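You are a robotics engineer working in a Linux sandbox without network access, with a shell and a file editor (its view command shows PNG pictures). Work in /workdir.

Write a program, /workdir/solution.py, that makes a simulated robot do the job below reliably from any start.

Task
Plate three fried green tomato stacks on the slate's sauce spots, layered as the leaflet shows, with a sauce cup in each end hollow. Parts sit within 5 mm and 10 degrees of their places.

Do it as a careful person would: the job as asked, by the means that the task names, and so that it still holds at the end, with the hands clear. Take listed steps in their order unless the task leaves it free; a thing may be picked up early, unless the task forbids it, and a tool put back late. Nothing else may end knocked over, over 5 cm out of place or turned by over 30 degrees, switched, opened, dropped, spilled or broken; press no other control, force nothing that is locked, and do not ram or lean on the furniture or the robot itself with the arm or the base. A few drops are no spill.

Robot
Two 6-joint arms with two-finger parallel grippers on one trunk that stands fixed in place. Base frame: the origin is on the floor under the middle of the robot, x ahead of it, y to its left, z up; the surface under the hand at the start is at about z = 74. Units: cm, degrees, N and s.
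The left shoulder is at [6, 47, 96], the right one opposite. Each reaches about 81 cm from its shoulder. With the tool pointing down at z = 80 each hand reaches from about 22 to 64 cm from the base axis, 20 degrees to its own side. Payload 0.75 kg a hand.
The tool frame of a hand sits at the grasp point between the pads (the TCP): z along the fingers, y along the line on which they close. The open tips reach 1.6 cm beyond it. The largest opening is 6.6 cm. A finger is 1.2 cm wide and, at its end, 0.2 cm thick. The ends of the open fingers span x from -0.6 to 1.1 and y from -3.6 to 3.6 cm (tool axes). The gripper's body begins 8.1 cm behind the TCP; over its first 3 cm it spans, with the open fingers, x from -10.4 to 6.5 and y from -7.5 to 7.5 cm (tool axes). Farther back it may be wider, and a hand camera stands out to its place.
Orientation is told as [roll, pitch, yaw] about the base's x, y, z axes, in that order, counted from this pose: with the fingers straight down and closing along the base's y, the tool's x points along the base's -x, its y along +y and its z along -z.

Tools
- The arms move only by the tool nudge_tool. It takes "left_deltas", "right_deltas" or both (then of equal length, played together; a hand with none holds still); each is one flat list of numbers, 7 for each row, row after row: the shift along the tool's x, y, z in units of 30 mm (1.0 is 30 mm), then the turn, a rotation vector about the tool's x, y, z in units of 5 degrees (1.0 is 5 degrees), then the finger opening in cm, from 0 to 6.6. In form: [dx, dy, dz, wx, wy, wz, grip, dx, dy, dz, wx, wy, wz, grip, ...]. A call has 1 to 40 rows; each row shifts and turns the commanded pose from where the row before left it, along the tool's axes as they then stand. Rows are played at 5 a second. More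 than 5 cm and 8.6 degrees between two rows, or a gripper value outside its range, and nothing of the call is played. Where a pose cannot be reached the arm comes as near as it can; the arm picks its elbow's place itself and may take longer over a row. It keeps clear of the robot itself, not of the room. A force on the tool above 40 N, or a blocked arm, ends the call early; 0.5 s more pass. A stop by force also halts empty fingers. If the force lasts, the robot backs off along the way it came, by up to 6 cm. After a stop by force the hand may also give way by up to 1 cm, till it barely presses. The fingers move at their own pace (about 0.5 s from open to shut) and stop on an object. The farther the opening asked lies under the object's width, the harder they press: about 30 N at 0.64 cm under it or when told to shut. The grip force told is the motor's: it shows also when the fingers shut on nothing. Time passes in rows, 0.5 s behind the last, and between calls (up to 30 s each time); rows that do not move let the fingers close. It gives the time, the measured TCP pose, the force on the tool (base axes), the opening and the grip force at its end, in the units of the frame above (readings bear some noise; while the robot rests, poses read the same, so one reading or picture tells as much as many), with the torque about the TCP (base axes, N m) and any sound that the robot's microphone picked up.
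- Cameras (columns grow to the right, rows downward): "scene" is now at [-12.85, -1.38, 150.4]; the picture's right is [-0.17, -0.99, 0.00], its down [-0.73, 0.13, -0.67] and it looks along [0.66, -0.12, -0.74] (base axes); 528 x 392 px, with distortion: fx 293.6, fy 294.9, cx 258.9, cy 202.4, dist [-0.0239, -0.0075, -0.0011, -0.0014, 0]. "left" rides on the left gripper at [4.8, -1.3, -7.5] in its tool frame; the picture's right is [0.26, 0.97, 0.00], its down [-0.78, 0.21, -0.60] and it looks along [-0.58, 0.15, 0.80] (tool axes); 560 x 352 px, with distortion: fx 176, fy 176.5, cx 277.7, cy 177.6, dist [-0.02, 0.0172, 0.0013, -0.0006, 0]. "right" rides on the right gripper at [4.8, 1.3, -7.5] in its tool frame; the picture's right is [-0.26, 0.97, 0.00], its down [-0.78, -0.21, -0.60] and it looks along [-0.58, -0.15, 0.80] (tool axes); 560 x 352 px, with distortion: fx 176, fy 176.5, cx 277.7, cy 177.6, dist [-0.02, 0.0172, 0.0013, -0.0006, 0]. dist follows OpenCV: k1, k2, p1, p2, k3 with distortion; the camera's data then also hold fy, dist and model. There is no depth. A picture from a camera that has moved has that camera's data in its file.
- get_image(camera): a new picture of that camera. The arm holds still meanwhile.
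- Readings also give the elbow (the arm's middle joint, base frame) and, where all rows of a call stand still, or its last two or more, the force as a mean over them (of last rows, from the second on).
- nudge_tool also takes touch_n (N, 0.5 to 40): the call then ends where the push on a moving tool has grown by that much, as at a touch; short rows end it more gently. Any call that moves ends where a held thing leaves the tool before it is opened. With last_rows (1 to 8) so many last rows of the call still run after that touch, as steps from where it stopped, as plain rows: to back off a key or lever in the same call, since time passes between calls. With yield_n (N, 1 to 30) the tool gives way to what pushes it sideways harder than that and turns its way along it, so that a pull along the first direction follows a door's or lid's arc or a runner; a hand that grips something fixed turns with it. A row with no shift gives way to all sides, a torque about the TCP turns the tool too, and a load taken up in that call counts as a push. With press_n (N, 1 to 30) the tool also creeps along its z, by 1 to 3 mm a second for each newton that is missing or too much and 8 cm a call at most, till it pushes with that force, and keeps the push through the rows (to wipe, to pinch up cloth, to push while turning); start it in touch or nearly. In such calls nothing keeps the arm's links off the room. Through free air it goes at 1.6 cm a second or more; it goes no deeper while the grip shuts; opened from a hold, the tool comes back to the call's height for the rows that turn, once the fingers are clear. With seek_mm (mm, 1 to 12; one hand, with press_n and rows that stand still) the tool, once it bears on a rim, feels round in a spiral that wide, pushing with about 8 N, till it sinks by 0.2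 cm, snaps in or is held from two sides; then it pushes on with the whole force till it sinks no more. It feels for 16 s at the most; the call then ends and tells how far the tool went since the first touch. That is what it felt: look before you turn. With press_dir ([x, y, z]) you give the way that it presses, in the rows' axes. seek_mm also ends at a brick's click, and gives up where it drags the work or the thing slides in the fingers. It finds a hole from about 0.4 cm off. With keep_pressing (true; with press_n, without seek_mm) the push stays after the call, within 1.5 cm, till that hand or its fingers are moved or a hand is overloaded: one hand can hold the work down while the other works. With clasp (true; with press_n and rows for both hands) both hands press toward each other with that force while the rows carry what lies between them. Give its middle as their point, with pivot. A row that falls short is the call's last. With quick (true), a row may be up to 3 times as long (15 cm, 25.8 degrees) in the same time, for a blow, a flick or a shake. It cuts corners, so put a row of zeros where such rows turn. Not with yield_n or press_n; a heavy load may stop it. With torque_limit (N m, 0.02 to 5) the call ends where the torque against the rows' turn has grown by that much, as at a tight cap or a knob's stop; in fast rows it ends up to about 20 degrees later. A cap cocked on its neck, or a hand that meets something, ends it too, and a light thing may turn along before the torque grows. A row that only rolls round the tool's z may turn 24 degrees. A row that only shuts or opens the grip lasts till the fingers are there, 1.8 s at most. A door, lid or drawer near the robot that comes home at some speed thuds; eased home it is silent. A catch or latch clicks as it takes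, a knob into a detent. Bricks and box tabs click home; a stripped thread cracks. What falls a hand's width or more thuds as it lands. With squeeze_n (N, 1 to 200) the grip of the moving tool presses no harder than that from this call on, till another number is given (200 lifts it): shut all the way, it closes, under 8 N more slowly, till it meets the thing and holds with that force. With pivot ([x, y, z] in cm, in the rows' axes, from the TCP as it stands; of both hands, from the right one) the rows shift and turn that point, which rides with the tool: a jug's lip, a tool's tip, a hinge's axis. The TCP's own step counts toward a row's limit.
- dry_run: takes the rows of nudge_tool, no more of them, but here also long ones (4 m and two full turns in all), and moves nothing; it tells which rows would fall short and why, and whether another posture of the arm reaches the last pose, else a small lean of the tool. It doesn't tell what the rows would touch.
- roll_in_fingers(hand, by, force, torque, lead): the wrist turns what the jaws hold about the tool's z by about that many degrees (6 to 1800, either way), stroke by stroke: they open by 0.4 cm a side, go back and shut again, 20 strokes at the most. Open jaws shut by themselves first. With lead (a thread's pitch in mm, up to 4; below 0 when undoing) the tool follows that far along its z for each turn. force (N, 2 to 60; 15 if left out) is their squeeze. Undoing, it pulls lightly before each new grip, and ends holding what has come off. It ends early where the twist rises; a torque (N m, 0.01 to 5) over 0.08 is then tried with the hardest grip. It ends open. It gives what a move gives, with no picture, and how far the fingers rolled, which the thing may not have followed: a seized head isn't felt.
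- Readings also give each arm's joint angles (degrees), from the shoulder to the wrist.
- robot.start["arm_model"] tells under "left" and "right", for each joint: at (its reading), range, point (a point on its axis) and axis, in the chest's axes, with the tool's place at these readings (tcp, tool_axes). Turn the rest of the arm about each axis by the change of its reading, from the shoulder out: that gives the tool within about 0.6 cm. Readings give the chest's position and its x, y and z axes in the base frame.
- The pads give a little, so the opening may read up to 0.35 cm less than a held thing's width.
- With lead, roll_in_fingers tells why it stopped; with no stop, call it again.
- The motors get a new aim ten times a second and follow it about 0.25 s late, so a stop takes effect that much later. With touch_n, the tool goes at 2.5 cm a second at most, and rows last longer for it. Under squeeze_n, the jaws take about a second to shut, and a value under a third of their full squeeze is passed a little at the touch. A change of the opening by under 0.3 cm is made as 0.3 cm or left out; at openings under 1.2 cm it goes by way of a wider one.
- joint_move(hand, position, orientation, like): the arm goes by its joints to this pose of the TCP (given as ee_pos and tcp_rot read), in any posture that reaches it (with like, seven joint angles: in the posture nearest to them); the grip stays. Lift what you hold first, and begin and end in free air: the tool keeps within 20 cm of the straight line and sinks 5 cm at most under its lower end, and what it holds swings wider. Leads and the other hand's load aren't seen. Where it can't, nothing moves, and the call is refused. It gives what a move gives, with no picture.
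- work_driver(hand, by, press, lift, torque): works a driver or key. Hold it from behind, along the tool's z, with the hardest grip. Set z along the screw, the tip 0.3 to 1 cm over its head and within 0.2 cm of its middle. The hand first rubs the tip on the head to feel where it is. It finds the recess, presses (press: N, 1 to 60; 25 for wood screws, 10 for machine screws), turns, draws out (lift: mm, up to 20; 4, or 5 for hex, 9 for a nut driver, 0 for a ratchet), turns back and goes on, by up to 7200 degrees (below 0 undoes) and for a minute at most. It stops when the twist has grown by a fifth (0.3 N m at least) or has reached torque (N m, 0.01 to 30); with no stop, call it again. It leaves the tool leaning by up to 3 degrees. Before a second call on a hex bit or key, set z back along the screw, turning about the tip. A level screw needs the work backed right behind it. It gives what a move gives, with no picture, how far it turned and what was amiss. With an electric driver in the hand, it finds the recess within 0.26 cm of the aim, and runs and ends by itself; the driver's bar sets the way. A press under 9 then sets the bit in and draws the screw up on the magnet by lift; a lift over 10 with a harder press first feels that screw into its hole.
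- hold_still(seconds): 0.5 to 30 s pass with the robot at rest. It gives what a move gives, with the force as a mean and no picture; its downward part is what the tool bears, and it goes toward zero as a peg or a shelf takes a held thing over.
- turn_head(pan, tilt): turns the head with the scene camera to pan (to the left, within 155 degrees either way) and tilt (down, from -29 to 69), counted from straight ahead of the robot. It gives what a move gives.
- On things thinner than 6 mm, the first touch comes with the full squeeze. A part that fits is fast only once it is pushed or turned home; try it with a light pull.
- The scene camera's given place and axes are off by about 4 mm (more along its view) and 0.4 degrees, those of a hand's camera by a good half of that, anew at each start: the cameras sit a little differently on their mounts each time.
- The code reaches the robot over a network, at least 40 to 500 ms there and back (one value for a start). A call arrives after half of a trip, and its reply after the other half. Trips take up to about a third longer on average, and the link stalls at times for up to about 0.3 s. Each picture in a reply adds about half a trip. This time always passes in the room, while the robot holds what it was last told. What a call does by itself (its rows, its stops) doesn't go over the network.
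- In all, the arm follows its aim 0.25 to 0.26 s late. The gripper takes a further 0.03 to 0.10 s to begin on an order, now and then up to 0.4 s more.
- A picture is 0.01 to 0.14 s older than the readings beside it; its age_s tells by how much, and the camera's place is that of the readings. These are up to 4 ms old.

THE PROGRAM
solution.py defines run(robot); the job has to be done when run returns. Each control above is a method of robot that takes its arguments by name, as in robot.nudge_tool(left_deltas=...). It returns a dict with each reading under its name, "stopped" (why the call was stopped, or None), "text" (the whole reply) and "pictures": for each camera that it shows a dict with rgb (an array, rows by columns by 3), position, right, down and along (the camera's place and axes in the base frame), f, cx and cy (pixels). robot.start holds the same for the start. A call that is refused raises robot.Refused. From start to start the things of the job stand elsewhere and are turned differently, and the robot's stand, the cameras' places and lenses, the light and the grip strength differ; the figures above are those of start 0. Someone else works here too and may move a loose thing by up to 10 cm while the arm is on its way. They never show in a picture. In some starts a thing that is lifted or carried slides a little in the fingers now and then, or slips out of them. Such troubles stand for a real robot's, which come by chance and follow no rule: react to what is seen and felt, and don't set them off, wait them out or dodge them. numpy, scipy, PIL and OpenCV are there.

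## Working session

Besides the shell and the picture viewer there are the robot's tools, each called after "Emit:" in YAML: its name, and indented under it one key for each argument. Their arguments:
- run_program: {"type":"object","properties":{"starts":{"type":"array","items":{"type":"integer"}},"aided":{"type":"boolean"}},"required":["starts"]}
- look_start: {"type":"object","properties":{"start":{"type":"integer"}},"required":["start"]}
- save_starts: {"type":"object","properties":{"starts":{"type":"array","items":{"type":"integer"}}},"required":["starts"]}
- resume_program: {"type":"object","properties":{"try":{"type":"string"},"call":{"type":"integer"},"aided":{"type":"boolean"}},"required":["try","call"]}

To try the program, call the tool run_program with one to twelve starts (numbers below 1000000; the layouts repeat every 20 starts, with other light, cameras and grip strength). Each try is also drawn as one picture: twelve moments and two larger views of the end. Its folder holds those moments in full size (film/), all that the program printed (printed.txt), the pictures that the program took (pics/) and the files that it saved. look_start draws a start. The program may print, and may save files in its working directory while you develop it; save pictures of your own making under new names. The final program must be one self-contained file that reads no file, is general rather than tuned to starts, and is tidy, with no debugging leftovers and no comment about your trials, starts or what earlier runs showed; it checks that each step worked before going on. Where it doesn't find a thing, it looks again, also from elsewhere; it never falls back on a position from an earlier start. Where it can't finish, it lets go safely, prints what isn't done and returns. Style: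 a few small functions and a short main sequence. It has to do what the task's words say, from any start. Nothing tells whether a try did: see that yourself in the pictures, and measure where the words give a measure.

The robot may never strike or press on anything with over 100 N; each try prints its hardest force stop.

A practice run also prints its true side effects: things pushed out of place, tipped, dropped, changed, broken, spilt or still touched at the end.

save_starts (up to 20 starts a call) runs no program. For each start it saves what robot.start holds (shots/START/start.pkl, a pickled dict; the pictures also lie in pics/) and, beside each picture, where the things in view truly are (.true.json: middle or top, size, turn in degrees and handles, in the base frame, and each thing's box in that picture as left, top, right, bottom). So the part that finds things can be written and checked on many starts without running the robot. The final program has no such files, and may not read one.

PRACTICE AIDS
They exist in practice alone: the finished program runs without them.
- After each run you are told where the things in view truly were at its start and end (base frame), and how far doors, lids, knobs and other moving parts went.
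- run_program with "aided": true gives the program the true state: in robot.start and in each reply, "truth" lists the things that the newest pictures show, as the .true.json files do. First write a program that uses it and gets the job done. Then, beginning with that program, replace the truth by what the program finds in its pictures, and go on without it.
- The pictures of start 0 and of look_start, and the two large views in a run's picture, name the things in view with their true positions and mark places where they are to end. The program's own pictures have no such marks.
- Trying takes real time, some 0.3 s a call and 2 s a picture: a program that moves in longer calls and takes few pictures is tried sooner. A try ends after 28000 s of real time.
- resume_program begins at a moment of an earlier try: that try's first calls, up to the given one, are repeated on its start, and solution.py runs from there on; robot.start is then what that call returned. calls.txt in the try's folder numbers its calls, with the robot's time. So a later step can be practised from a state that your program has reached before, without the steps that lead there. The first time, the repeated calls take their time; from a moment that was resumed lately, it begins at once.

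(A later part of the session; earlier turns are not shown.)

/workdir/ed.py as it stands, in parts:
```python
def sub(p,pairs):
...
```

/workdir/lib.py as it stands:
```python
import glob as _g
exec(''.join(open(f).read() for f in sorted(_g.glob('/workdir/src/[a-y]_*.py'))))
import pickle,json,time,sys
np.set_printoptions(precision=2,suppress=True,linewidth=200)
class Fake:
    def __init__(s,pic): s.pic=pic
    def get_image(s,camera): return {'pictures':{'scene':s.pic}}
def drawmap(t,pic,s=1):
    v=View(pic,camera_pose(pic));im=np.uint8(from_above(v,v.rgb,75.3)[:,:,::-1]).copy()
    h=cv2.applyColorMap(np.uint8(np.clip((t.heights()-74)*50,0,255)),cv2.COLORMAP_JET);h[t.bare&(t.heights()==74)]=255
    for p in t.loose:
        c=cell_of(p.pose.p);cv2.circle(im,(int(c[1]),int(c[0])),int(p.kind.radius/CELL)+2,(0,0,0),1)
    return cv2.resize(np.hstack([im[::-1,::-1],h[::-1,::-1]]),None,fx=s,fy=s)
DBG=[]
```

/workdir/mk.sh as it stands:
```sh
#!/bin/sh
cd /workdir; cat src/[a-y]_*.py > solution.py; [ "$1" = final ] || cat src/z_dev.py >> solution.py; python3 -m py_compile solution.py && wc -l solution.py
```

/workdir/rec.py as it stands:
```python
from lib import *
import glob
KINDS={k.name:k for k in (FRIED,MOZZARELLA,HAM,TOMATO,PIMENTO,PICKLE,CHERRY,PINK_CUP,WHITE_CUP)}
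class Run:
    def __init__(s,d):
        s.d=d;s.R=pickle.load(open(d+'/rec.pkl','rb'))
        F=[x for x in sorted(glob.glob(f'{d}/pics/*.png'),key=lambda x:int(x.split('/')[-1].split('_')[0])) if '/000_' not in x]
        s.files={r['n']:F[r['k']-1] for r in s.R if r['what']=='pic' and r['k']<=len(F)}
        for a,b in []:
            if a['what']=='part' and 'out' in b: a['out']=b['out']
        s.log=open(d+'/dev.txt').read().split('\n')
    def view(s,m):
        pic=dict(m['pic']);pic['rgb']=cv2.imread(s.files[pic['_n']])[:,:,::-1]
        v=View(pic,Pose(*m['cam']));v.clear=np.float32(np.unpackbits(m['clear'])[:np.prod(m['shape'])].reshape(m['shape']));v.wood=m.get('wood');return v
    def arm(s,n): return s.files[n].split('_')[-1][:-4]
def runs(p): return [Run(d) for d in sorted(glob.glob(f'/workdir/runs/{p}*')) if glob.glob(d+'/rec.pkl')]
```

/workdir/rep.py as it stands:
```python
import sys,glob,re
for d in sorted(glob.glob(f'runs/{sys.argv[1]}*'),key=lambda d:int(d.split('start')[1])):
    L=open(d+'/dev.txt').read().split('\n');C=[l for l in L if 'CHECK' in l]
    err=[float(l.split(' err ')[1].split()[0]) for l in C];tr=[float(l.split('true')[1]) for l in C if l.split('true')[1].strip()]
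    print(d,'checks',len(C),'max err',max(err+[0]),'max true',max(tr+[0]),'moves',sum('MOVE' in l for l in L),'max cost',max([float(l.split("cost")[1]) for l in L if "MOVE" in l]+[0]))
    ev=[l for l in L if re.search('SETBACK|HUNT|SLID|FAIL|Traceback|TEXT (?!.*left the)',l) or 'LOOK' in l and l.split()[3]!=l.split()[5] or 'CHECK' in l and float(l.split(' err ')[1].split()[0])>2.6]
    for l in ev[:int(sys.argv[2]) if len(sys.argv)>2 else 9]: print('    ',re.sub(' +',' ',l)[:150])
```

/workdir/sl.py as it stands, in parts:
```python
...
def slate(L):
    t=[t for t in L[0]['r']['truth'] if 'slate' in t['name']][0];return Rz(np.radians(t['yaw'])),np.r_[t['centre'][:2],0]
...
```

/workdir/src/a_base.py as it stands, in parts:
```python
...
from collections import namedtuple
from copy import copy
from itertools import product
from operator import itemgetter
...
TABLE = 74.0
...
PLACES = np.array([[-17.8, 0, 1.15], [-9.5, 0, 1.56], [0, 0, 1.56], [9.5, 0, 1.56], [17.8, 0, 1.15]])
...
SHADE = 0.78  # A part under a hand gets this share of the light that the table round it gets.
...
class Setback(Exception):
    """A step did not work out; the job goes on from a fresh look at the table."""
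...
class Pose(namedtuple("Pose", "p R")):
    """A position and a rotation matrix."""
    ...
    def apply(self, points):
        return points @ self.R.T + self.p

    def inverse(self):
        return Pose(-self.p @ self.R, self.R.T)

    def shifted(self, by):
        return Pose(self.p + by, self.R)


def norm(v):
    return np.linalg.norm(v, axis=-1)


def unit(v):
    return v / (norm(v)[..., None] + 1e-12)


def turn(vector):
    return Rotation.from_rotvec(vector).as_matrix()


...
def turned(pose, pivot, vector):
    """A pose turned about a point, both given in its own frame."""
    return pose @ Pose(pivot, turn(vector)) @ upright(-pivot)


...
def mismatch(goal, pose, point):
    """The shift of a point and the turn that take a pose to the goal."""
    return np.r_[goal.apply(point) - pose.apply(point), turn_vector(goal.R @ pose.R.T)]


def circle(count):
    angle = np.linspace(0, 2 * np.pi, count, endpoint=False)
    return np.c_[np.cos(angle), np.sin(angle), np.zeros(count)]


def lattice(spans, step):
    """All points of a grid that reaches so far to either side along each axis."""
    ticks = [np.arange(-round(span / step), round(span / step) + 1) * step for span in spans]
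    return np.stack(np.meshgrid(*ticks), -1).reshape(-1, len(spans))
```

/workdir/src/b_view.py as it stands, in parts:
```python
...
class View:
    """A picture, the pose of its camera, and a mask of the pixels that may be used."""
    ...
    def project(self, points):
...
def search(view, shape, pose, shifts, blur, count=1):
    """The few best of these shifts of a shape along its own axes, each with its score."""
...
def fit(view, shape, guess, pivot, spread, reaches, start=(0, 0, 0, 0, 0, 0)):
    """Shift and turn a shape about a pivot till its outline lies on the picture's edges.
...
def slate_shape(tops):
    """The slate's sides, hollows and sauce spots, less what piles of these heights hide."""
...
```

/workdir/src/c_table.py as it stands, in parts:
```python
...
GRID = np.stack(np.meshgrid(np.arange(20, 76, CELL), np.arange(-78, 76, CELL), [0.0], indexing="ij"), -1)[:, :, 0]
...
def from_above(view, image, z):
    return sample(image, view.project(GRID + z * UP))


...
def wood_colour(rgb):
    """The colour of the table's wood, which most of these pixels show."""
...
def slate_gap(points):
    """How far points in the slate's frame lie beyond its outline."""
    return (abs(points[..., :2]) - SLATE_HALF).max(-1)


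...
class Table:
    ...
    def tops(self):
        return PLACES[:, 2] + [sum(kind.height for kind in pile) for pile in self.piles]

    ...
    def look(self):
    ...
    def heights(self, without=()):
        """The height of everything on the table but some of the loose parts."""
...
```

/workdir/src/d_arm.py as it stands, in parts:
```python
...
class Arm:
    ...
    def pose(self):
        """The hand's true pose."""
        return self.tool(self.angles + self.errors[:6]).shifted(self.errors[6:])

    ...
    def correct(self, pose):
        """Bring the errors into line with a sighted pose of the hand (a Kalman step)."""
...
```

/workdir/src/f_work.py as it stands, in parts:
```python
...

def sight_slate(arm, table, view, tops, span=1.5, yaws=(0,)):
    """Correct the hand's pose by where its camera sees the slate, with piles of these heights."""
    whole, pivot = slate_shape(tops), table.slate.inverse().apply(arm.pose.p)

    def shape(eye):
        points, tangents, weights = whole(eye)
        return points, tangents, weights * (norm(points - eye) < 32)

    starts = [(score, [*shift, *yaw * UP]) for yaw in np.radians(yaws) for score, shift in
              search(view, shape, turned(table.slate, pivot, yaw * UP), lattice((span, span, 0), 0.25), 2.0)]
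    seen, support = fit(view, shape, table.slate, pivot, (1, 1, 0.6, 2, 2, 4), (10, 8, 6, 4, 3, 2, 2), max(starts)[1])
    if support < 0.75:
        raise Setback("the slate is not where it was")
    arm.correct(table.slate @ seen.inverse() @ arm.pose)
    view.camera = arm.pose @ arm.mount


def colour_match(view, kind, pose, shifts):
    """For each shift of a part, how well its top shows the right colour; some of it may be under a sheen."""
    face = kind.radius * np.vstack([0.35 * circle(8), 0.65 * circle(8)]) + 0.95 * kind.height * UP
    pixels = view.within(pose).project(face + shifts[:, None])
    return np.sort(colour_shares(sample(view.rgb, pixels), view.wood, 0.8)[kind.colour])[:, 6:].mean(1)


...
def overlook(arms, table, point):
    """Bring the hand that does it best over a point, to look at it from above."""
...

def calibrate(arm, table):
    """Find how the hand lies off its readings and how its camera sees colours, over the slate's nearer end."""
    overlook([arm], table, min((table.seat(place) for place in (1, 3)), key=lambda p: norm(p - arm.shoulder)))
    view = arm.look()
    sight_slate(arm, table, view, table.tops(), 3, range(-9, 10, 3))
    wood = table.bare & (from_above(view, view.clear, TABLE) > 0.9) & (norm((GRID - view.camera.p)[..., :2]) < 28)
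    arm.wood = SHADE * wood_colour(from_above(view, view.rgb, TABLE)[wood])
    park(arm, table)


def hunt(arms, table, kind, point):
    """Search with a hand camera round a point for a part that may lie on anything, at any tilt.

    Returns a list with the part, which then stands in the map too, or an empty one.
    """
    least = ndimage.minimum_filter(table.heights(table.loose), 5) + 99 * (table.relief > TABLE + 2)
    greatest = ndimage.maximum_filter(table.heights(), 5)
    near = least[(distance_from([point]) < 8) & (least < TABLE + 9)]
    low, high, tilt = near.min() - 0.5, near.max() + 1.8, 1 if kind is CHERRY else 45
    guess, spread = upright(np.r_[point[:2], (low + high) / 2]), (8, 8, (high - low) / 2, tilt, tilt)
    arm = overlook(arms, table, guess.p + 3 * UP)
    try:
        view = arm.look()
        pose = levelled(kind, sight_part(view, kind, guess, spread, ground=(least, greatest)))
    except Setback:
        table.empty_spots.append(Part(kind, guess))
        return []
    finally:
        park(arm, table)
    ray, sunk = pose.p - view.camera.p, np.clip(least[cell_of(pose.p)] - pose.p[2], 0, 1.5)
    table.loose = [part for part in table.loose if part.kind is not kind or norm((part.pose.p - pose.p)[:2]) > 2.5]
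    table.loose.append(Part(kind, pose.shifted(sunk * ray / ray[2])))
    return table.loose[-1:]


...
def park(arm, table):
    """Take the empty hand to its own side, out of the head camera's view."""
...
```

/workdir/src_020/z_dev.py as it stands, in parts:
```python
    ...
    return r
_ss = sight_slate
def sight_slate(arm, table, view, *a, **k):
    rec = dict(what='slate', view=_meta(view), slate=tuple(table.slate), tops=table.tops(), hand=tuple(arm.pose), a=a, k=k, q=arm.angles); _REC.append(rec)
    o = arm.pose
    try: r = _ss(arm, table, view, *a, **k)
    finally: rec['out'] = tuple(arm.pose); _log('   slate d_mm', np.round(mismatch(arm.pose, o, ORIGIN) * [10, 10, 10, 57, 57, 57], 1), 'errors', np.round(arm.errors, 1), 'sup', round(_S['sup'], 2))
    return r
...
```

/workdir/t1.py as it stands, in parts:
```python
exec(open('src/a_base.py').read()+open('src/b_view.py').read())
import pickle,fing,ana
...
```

```bash
cd /workdir; cat > sl3.py <<'E'
from rec import *
S=pickle.load(open('slset.pkl','rb'))
def load(o):
    m=o['r']['view'];pic=dict(m['pic']);pic['rgb']=cv2.imread(o['file'])[:,:,::-1]
    v=View(pic,Pose(*m['cam']));v.clear=np.float32(np.unpackbits(m['clear'])[:np.prod(m['shape'])].reshape(m['shape']));v.wood=m.get('wood');return v
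if __name__=='__main__':
  ims=[]
  for o in S:
    if (int(o['d'].split('start')[1]),o['n']) in [(102,432),(106,69),(118,200),(132,345)]:
        v=load(o);s=1.6;im=cv2.resize(np.uint8(255*(v.rgb[:,:,::-1]/255)**.7),None,fx=s,fy=s,interpolation=cv2.INTER_CUBIC)
        r=o['r'];bad=Pose(*r['hand'])@Pose(*r['out']).inverse()@Pose(*r['slate'])
        for pose,c in((bad,(0,0,255)),(Pose(*o['best']),(0,255,0))):
            X,T,w=slate_shape(r['tops'])(pose.inverse().apply(v.camera.p));X=pose.apply(X);w*=norm(X-v.camera.p)<32
            for u in v.project(X[w>0]):
                if abs(u).max()<2000:cv2.circle(im,tuple(np.int32(((u+.5)*s-.5)*16)),16,c,-1,cv2.LINE_AA,4)
        ims.append(im[:420])
  cv2.imwrite('v/z.png',np.vstack([np.hstack(ims[:2]),np.hstack(ims[2:])]))
E
python3 sl3.py
```

```text
(no output)
```

View /workdir/v/z.png

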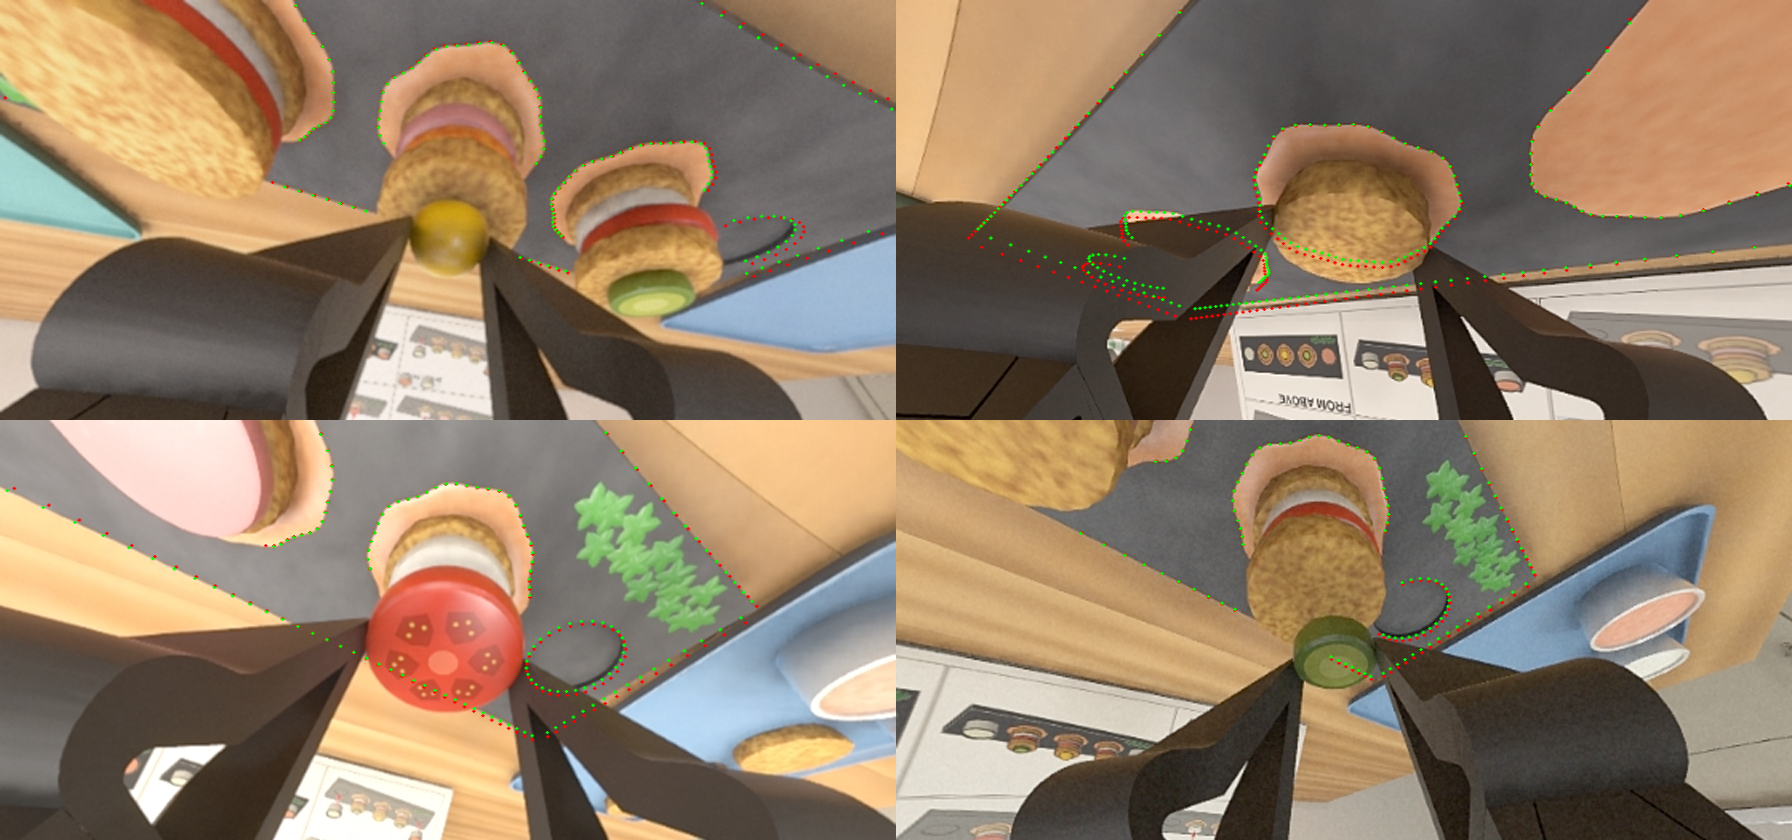

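```bash
cd /workdir; cat > sl4.py <<'E'
from sl3 import *
from multiprocessing import Pool
SP=(1,1,.6,2,2,4)
def variants(view,slate,pivot,tops):
    whole=slate_shape(tops)
    def shape(eye):
        p,t,w=whole(eye); return p,t,w*(norm(p-eye)<32)
    def spots(eye,k=0):
        p,t,w=shape(eye); return p,t,w*np.where(slate_gap(p)<-.5,1,k)
    sh=search(view,shape,slate,lattice((1.5,1.5,0),.25),2.)[0][1];st=np.r_[sh,0,0,0]
    R={}
    R['cur']=fit(view,shape,slate,pivot,SP,(10,8,6,4,3,2,2),st)
    R['short']=fit(view,shape,slate,pivot,SP,(4,3,2,2,2,2),st)
    a=fit(view,spots,slate,pivot,SP,(10,8,6,4,3,2),st)[0]
    R['spots']=fit(view,shape,a,pivot,SP,(3,2,2,2))
    a=fit(view,lambda e:spots(e,.1),slate,pivot,SP,(10,8,6,4,3,2),st)[0]
    R['spots.1']=fit(view,shape,a,pivot,SP,(3,2,2,2))
    a=fit(view,spots,R['cur'][0],pivot,SP,(4,3,2,2))[0]
    R['cur+spots']=fit(view,shape,a,pivot,SP,(3,2,2,2))
    R['max(cur,c+s)']=max(R['cur'],R['cur+spots'],key=itemgetter(1))
    R['max(cur,spots)']=max(R['cur'],R['spots'],key=itemgetter(1))
    R['max(cur,short,spots)']=max(R['cur'],R['short'],R['spots'],key=itemgetter(1))
    return R
def one(k):
    o=S[k];view=load(o);r=o['r'];best=Pose(*o['best']);hand=Pose(*r['hand']);rng=np.random.default_rng(k);out=[]
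    pivot=best.inverse().apply(hand.p)
    for _ in range(6 if o['hard'] else 1):
        g=turned(best.shifted(rng.normal(0,.2,3)),pivot,np.radians(rng.normal(0,.9,3)))
        R=variants(view,g,pivot,r['tops'])
        out.append((o['hard'],{n:(norm(mismatch(p,best,pivot)[:2])*10,s) for n,(p,s) in R.items()}))
    return out
cv2.setNumThreads(1)
if __name__=='__main__':
  with Pool() as P: O=sum(P.map(one,[k for k,o in enumerate(S) if not o['cal']]),[])
  for hard in(True,False):
    X=[x for h,x in O if h==hard];print('hard',hard,len(X))
    for n in X[0]:
        e,s=np.array([x[n] for x in X]).T;print(f'  {n:22s} mean {e.mean():.2f} p90 {np.percentile(e,90):.2f} max {e.max():.1f} >1mm {(e>1).sum()} sup<.85 {(s<.85).sum()} missed {((e>1)&(s>=.85)).sum()}')
E
export OMP_NUM_THREADS=1 OPENBLAS_NUM_THREADS=1; time python3 sl4.py
```

```text
hard True 162
  cur                    mean 0.82 p90 2.02 max 4.3 >1mm 51 sup<.85 46 missed 26
  short                  mean 0.47 p90 1.25 max 3.3 >1mm 19 sup<.85 20 missed 10
  spots                  mean 0.32 p90 0.56 max 1.9 >1mm 9 sup<.85 12 missed 4
  spots.1                mean 0.27 p90 0.50 max 1.5 >1mm 4 sup<.85 6 missed 4
  cur+spots              mean 0.25 p90 0.48 max 1.4 >1mm 1 sup<.85 7 missed 1
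  max(cur,c+s)           mean 0.24 p90 0.43 max 1.5 >1mm 2 sup<.85 6 missed 2
  max(cur,spots)         mean 0.28 p90 0.61 max 1.4 >1mm 6 sup<.85 6 missed 6
  max(cur,short,spots)   mean 0.25 p90 0.54 max 1.4 >1mm 3 sup<.85 6 missed 3
hard False 96
  cur                    mean 0.15 p90 0.28 max 0.4 >1mm 0 sup<.85 0 missed 0
  short                  mean 0.16 p90 0.28 max 1.1 >1mm 1 sup<.85 1 missed 1
  spots                  mean 0.13 p90 0.24 max 0.9 >1mm 0 sup<.85 0 missed 0
  spots.1                mean 0.11 p90 0.21 max 0.8 >1mm 0 sup<.85 0 missed 0
  cur+spots              mean 0.10 p90 0.21 max 0.4 >1mm 0 sup<.85 0 missed 0
  max(cur,c+s)           mean 0.12 p90 0.24 max 0.3 >1mm 0 sup<.85 0 missed 0
  max(cur,spots)         mean 0.13 p90 0.26 max 0.3 >1mm 0 sup<.85 0 missed 0
  max(cur,short,spots)   mean 0.13 p90 0.26 max 0.3 >1mm 0 sup<.85 0 missed 0
real	0m21.537s
user	0m39.626s
sys	0m0.552s
```

```bash
cd /workdir; cat ed.py; cat > e1.py <<'E'
from ed import sub
sub('src/f_work.py',[(("def sight_slate(arm","def colour_match("),'''def locate_slate(view, guess, tops, pivot, doubt):
    """The slate's pose and its support, from a guess that may be so many degrees off.

    A tray's or the leaflet's edge beside the slate can lure the fit, so midway only the marks on it count.
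    """
    whole, spread = slate_shape(tops), (1, 1, 0.6, 2, 2, 4)

    def shape(eye, beyond=np.inf):
        points, tangents, weights = whole(eye)
        return points, tangents, weights * (norm(points - eye) < 32) * (slate_gap(points) < beyond)

    def settle(start):
        pose = fit(view, shape, guess, pivot, spread, (10, 8, 6, 4, 3, 2), start)[0]
        pose = fit(view, lambda eye: shape(eye, -0.5), pose, pivot, spread, (4, 3, 2, 2))[0]
        return fit(view, shape, pose, pivot, spread, (3, 2, 2, 2))

    shifts = lattice((1.5 + doubt / 5, 1.5 + doubt / 5, 0), 0.25)
    starts = [(score, [*turn(tilt) @ shift, *tilt]) for tilt in np.radians(lattice([doubt] * 3, 4))
              for score, shift in search(view, shape, turned(guess, pivot, tilt), shifts, 2.0)]
    return max((settle(start) for _, start in sorted(starts)[-5:]), key=itemgetter(1))


def sight_slate(arm, table, view, tops, doubts=(0, 4)):
    """Correct the hand's pose by where its camera sees the slate, with piles of these heights."""
    for doubt in doubts:
        seen, support = locate_slate(view, table.slate, tops, table.slate.inverse().apply(arm.pose.p), doubt)
        if support > 0.85:
            break
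    if support < 0.75:
        raise Setback("the slate is not where it was")
    arm.correct(table.slate @ seen.inverse() @ arm.pose)
    view.camera = arm.pose @ arm.mount


def colour_match(''')])
E
python3 e1.py; sed -n 1,45p src/f_work.py
```

```text
def sub(p,pairs):
    p='/workdir/src/'+p;s=open(p).read()
    for a,b in pairs:
        if isinstance(a,tuple):
            i=s.index(a[0]);j=s.index(a[1],i) if a[1] else len(s);s=s[:i]+b+s[j:]
        else:
            assert a in s,(p,a);s=s.replace(a,b)
    open(p,'w').write(s)
# ---------------------------------------------------------------- sighting with the hand cameras

def sight_slate(arm, table, view, tops, span=1.5, yaws=(0,)):
    """Correct the hand's pose by where its camera sees the slate, with piles of these heights."""
    whole, pivot = slate_shape(tops), table.slate.inverse().apply(arm.pose.p)

    def shape(eye):
        points, tangents, weights = whole(eye)
        return points, tangents, weights * (norm(points - eye) < 32)

    starts = [(score, [*shift, *yaw * UP]) for yaw in np.radians(yaws) for score, shift in
              search(view, shape, turned(table.slate, pivot, yaw * UP), lattice((span, span, 0), 0.25), 2.0)]
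    seen, support = fit(view, shape, table.slate, pivot, (1, 1, 0.6, 2, 2, 4), (10, 8, 6, 4, 3, 2, 2), max(starts)[1])
    if support < 0.75:
        raise Setback("the slate is not where it was")
    arm.correct(table.slate @ seen.inverse() @ arm.pose)
    view.camera = arm.pose @ arm.mount


def colour_match(view, kind, pose, shifts):
    """For each shift of a part, how well its top shows the right colour; some of it may be under a sheen."""
    face = kind.radius * np.vstack([0.35 * circle(8), 0.65 * circle(8)]) + 0.95 * kind.height * UP
    pixels = view.within(pose).project(face + shifts[:, None])
    return np.sort(colour_shares(sample(view.rgb, pixels), view.wood, 0.8)[kind.colour])[:, 6:].mean(1)


def unrest(kind, pose, ground):
    """How far a part would sink into the least height of the ground, or float over its greatest."""
    foot = pose.apply(kind.foot * circle(12))
    foot = foot[np.argsort(foot[:, 2])]
    least, greatest = (heights[cell_of(foot)] - foot[:, 2] for heights in ground)
    return max(least.max() - 0.3, 0) + max(-greatest[:6].max() - 0.6, -greatest[6:].max() - 0.6, 0)


def sight_part(view, kind, guess, spread, squash=1.0, ground=None):
    """A part's pose as a hand camera sees it, within three distances and two tilts of a guess.

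    With maps of the ground, only poses that rest on it count.
    """
    shape, top, step = part_shape(kind, squash), kind.height * UP, 0.15 if spread[0] < 4 else 0.3
    across, least_match = lattice((*spread[:2], 0), step), 0.6 * (spread[0] > 1)
    across = across[colour_match(view, kind, guess, across) >= least_match / 3]
    rays = top + across - view.within(guess).camera.p
    shifts = (across + lattice(spread[2:3], step)[:, None] * rays / abs(rays[:, 2:])).reshape(-1, 3)
    if ground:Traceback (most recent call last):
  File "/workdir/e1.py", line 2, in <module>
    sub('src/f_work.py',[(("def sight_slate(arm","def colour_match("),'''def locate_slate(view, guess, tops, pivot, doubt):
    ~~~^^^^^^^^^^^^^^^^^^^^^^^^^^^^^^^^^^^^^^^^^^^^^^^^^^^^^^^^^^^^^^^^^^^^^^^^^^^^^^^^^^^^^^^^^^^^^^^^^^^^^^^^^^^^^^^^^^^^
        """The slate's pose and its support, from a guess that may be so many degrees off.
        ^^^^^^^^^^^^^^^^^^^^^^^^^^^^^^^^^^^^^^^^^^^^^^^^^^^^^^^^^^^^^^^^^^^^^^^^^^^^^^^^^^
    ...<31 lines>...
    
    
    def colour_match(''')])
    ^^^^^^^^^^^^^^^^^^^^^^^
  File "/workdir/ed.py", line 2, in sub
    p='/workdir/src/'+p;s=open(p).read()
                          ~~~~^^^
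FileNotFoundError: [Errno 2] No such file or directory: '/workdir/src/src/f_work.py'
```

```bash
cd /workdir; sed -i "s#sub('src/f_work.py'#sub('f_work.py'#; s#^def colour_match(''')\])#''')])#" e1.py; python3 e1.py; cat > e2.py <<'E'
from ed import sub
sub('f_work.py',[(("def calibrate(","def hunt("),'''def calibrate(arm, table):
    """Find how the hand lies off its readings and how its camera sees colours, over one of the sauce spots."""
    for spot in sorted(table.slate.apply(PLACES[1:4]), key=lambda p: norm(p - arm.shoulder)):
        overlook([arm], table, spot)
        with suppress(Setback):
            view = arm.look()
            sight_slate(arm, table, view, table.tops(), doubts=[8])
            break
    else:
        raise Setback(f"the {arm.name} hand's camera does not find the slate")
    wood = table.bare & (from_above(view, view.clear, TABLE) > 0.9) & (norm((GRID - view.camera.p)[..., :2]) < 28)
    arm.wood = SHADE * wood_colour(from_above(view, view.rgb, TABLE)[wood])
    park(arm, table)


''')])
sub('a_base.py',[("from copy import copy\n","from contextlib import suppress\nfrom copy import copy\n")])
E
python3 e2.py; cat > sl5.py <<'E'
from sl3 import *
from multiprocessing import Pool
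def one(k):
    o=S[k];view=load(o);r=o['r'];best=Pose(*o['best']);hand=Pose(*r['hand']);rng=np.random.default_rng(k);out=[]
    pivot=best.inverse().apply(hand.p)
    for _ in range(2 if o['cal'] else 1):
        ang=rng.uniform(5,10) if o['cal'] else rng.uniform(2,5)
        g=turned(best.shifted(rng.normal(0,.7 if o['cal'] else .4,3)),pivot,np.radians(ang)*unit(rng.normal(0,1,3)))
        t=time.time()
        for doubt in ([8] if o['cal'] else (0,4)):
            p,s=locate_slate(view,g,r['tops'],pivot,doubt)
            if s>.85:break
        out.append((o['cal'],ang,norm(mismatch(p,best,pivot)[:3])*10,s,doubt,time.time()-t,(g.p-best.p)[2]))
    return out
cv2.setNumThreads(1)
with Pool() as P: O=np.array(sum(P.map(one,range(len(S))),[]))
for c in (1,0):
    X=O[O[:,0]==c];print('cal',c,len(X),'time',X[:,5].mean(),'wide',(X[:,4]>0).sum(),'bad:');print(X[(X[:,2]>1.2)|(X[:,3]<.8)][:,1:])
E
export OMP_NUM_THREADS=1 OPENBLAS_NUM_THREADS=1; time python3 sl5.py
```

```text
cal 1 136 time 3.3167328974779915 wide 136 bad:
[]
cal 0 123 time 0.11861512331458611 wide 12 bad:
[[ 4.08  2.01  0.88  0.    0.08 -0.38]
 [ 4.79  3.29  0.81  4.    0.49 -0.53]
 [ 4.36  7.44  0.53  4.    0.46  1.2 ]]
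real	4m1.088s
user	6m49.817s
sys	0m50.183s
```

```bash
cd /workdir; cat > e1.py <<'E'
from ed import sub
sub('f_work.py',[(("def sight_slate(","def colour_match("),'''def sight_slate(arm, table, view, tops, doubt=0):
    """Correct the hand's pose by where its camera sees the slate, with piles of these heights."""
    pivot = table.slate.inverse().apply(arm.pose.p)
    best = locate_slate(view, table.slate, tops, pivot, doubt)
    if best[1] < 0.9:
        best = max(best, locate_slate(view, table.slate, tops, pivot, 4), key=itemgetter(1))
    seen, support = best
    if support < 0.75:
        raise Setback("the slate is not where it was")
    arm.correct(table.slate @ seen.inverse() @ arm.pose)
    view.camera = arm.pose @ arm.mount


'''),("doubts=[8]","doubt=8")])
sub('z_dev.py',[("_ss = sight_slate\n","""_ls = locate_slate
def locate_slate(*a):
    _S['fits'] = []
    try: r = _ls(*a)
    finally: fits, _S['fits'] = _S['fits'], None
    _REC.append([f for f in fits if f[0] is r[0]][0][2]); _S['sup'] = max(r[1], _S.get('ssup', 0)); _S['ssup'] = _S['sup']; return r
_ss = sight_slate
"""),("    o = arm.pose\n","    o = arm.pose; _S['ssup'] = 0\n")])
E
python3 e1.py; python3 rep.py 041 7 | grep -v "the slate is not"
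```

```text
runs/041_start120 checks 17 max err 2.3 max true 0 moves 19 max cost 7.9
     [205 358] SETBACK the right arm was stopped: stopped in row 6 (right hand): the held thing left the tool; the commanded pose is now the measured one
     [216 383] SETBACK the red tomato is not where it was expected
     [216 383] part FAIL red tomato [ 49.6 -19.2 74.65] sup [0.16 0.17 0.14 0.09 0.22 0.18 0.15 0.11 0.17 0.17 0.19 0.09] 
     [218 389] HUNT red tomato [ 49.6 -19.2 74. ] ->
     [222 398] HUNT red tomato [ 31.24 -33.96 74.37] -> (array([ 31.36, -33.99, 74.37]), 0)
runs/041_start121 checks 17 max err 2.3 max true 0 moves 22 max cost 6.3
     [234 400] SETBACK the red tomato is not where it was expected
     [234 400] part FAIL red tomato [ 31.64 -23.57 74.37] sup [0.3 0.18 0.27 0.2 0.11] 
runs/041_start122 checks 17 max err 1.7 max true 0 moves 22 max cost 8.6
runs/041_start123 checks 0 max err 0 max true 0 moves 0 max cost 0
runs/041_start124 checks 17 max err 2.1 max true 0 moves 25 max cost 3.9
     [301 526] SETBACK the left arm was stopped: stopped in row 23 (left hand): the held thing left the tool; the commanded pose is now the measured one
     [310 547] HUNT fried tomato [37.31 10.3 80.41] -> (array([39.24, 14.21, 74.6 ]), 13)
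     [417 724] load SLID [ 0.3 -0. -4.2] axis [-0.2 0.1] w 2.61
     [421 729] load SLID [-0. -0.1 -3.7] axis [0.5 0.1] w 2.61
runs/041_start125 checks 17 max err 2.3 max true 0 moves 23 max cost 5.7
runs/041_start126 checks 17 max err 2.4 max true 0 moves 23 max cost 7.6
runs/041_start127 checks 17 max err 1.8 max true 0 moves 23 max cost 6.8
     [96 173] SETBACK the mozzarella is not where it was expected
     [96 173] part FAIL mozzarella [29.25 -0. 74. ] sup [0.08 0.04 0.09 0.04 0.1 ] 
runs/041_start128 checks 17 max err 2.5 max true 0 moves 21 max cost 10.7
runs/041_start131 checks 17 max err 2.5 max true 0 moves 18 max cost 7.2
runs/041_start132 checks 17 max err 2.0 max true 0 moves 21 max cost 4.9
     [178 370] load SLID [-1.9 0. -4.8] axis [ 3.5 -0. ] w 4.9
     [180 373] load SLID [-1.9 0. -4.8] axis [ 3.6 -0. ] w 4.9
     [182 375] load SLID [-1.9 -0. -4.8] axis [ 3.6 -0.1] w 4.9
     [316 650] load SLID [-1.5 -0.4 -5.1] axis [ 1. -0.1] w 5.3
     [318 653] load SLID [-1.7 -0.5 -4.9] axis [ 1.4 -0. ] w 5.32
     [321 657] load SLID [-1.7 -0.6 -4.8] axis [ 1. -0.] w 5.3
     [418 850] SETBACK the left arm was stopped: stopped in row 9 (left hand): the held thing left the tool; the commanded pose is now the measured one
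runs/041_start133 checks 17 max err 1.5 max true 0 moves 25 max cost 6.0
     [176 329] load SLID [-0.4 -0.1 -4. ] axis [-0.1 -0.2] w 4.66
     [178 331] load SLID [-0.5 -0.1 -3.9] axis [-0.4 -0.2] w 4.66
     [331 618] SETBACK the left arm was stopped: stopped in row 20 (left hand): the held thing left the tool; the commanded pose is now the measured one
     [336 626] LOOK 6 of 7 slate [46.17 9.91 74. ]
     [340 644] HUNT fried tomato [46.04 9.94 81.43] -> (array([45.3 , 10.02, 79.18]), 0)
```

```bash
cd /workdir; ./mk.sh; python3 -c "import solution" && awk 'length>120' src/[a-y]_*.py | wc -l; rm -f dev.txt
```

```text
1356 solution.py
0
```

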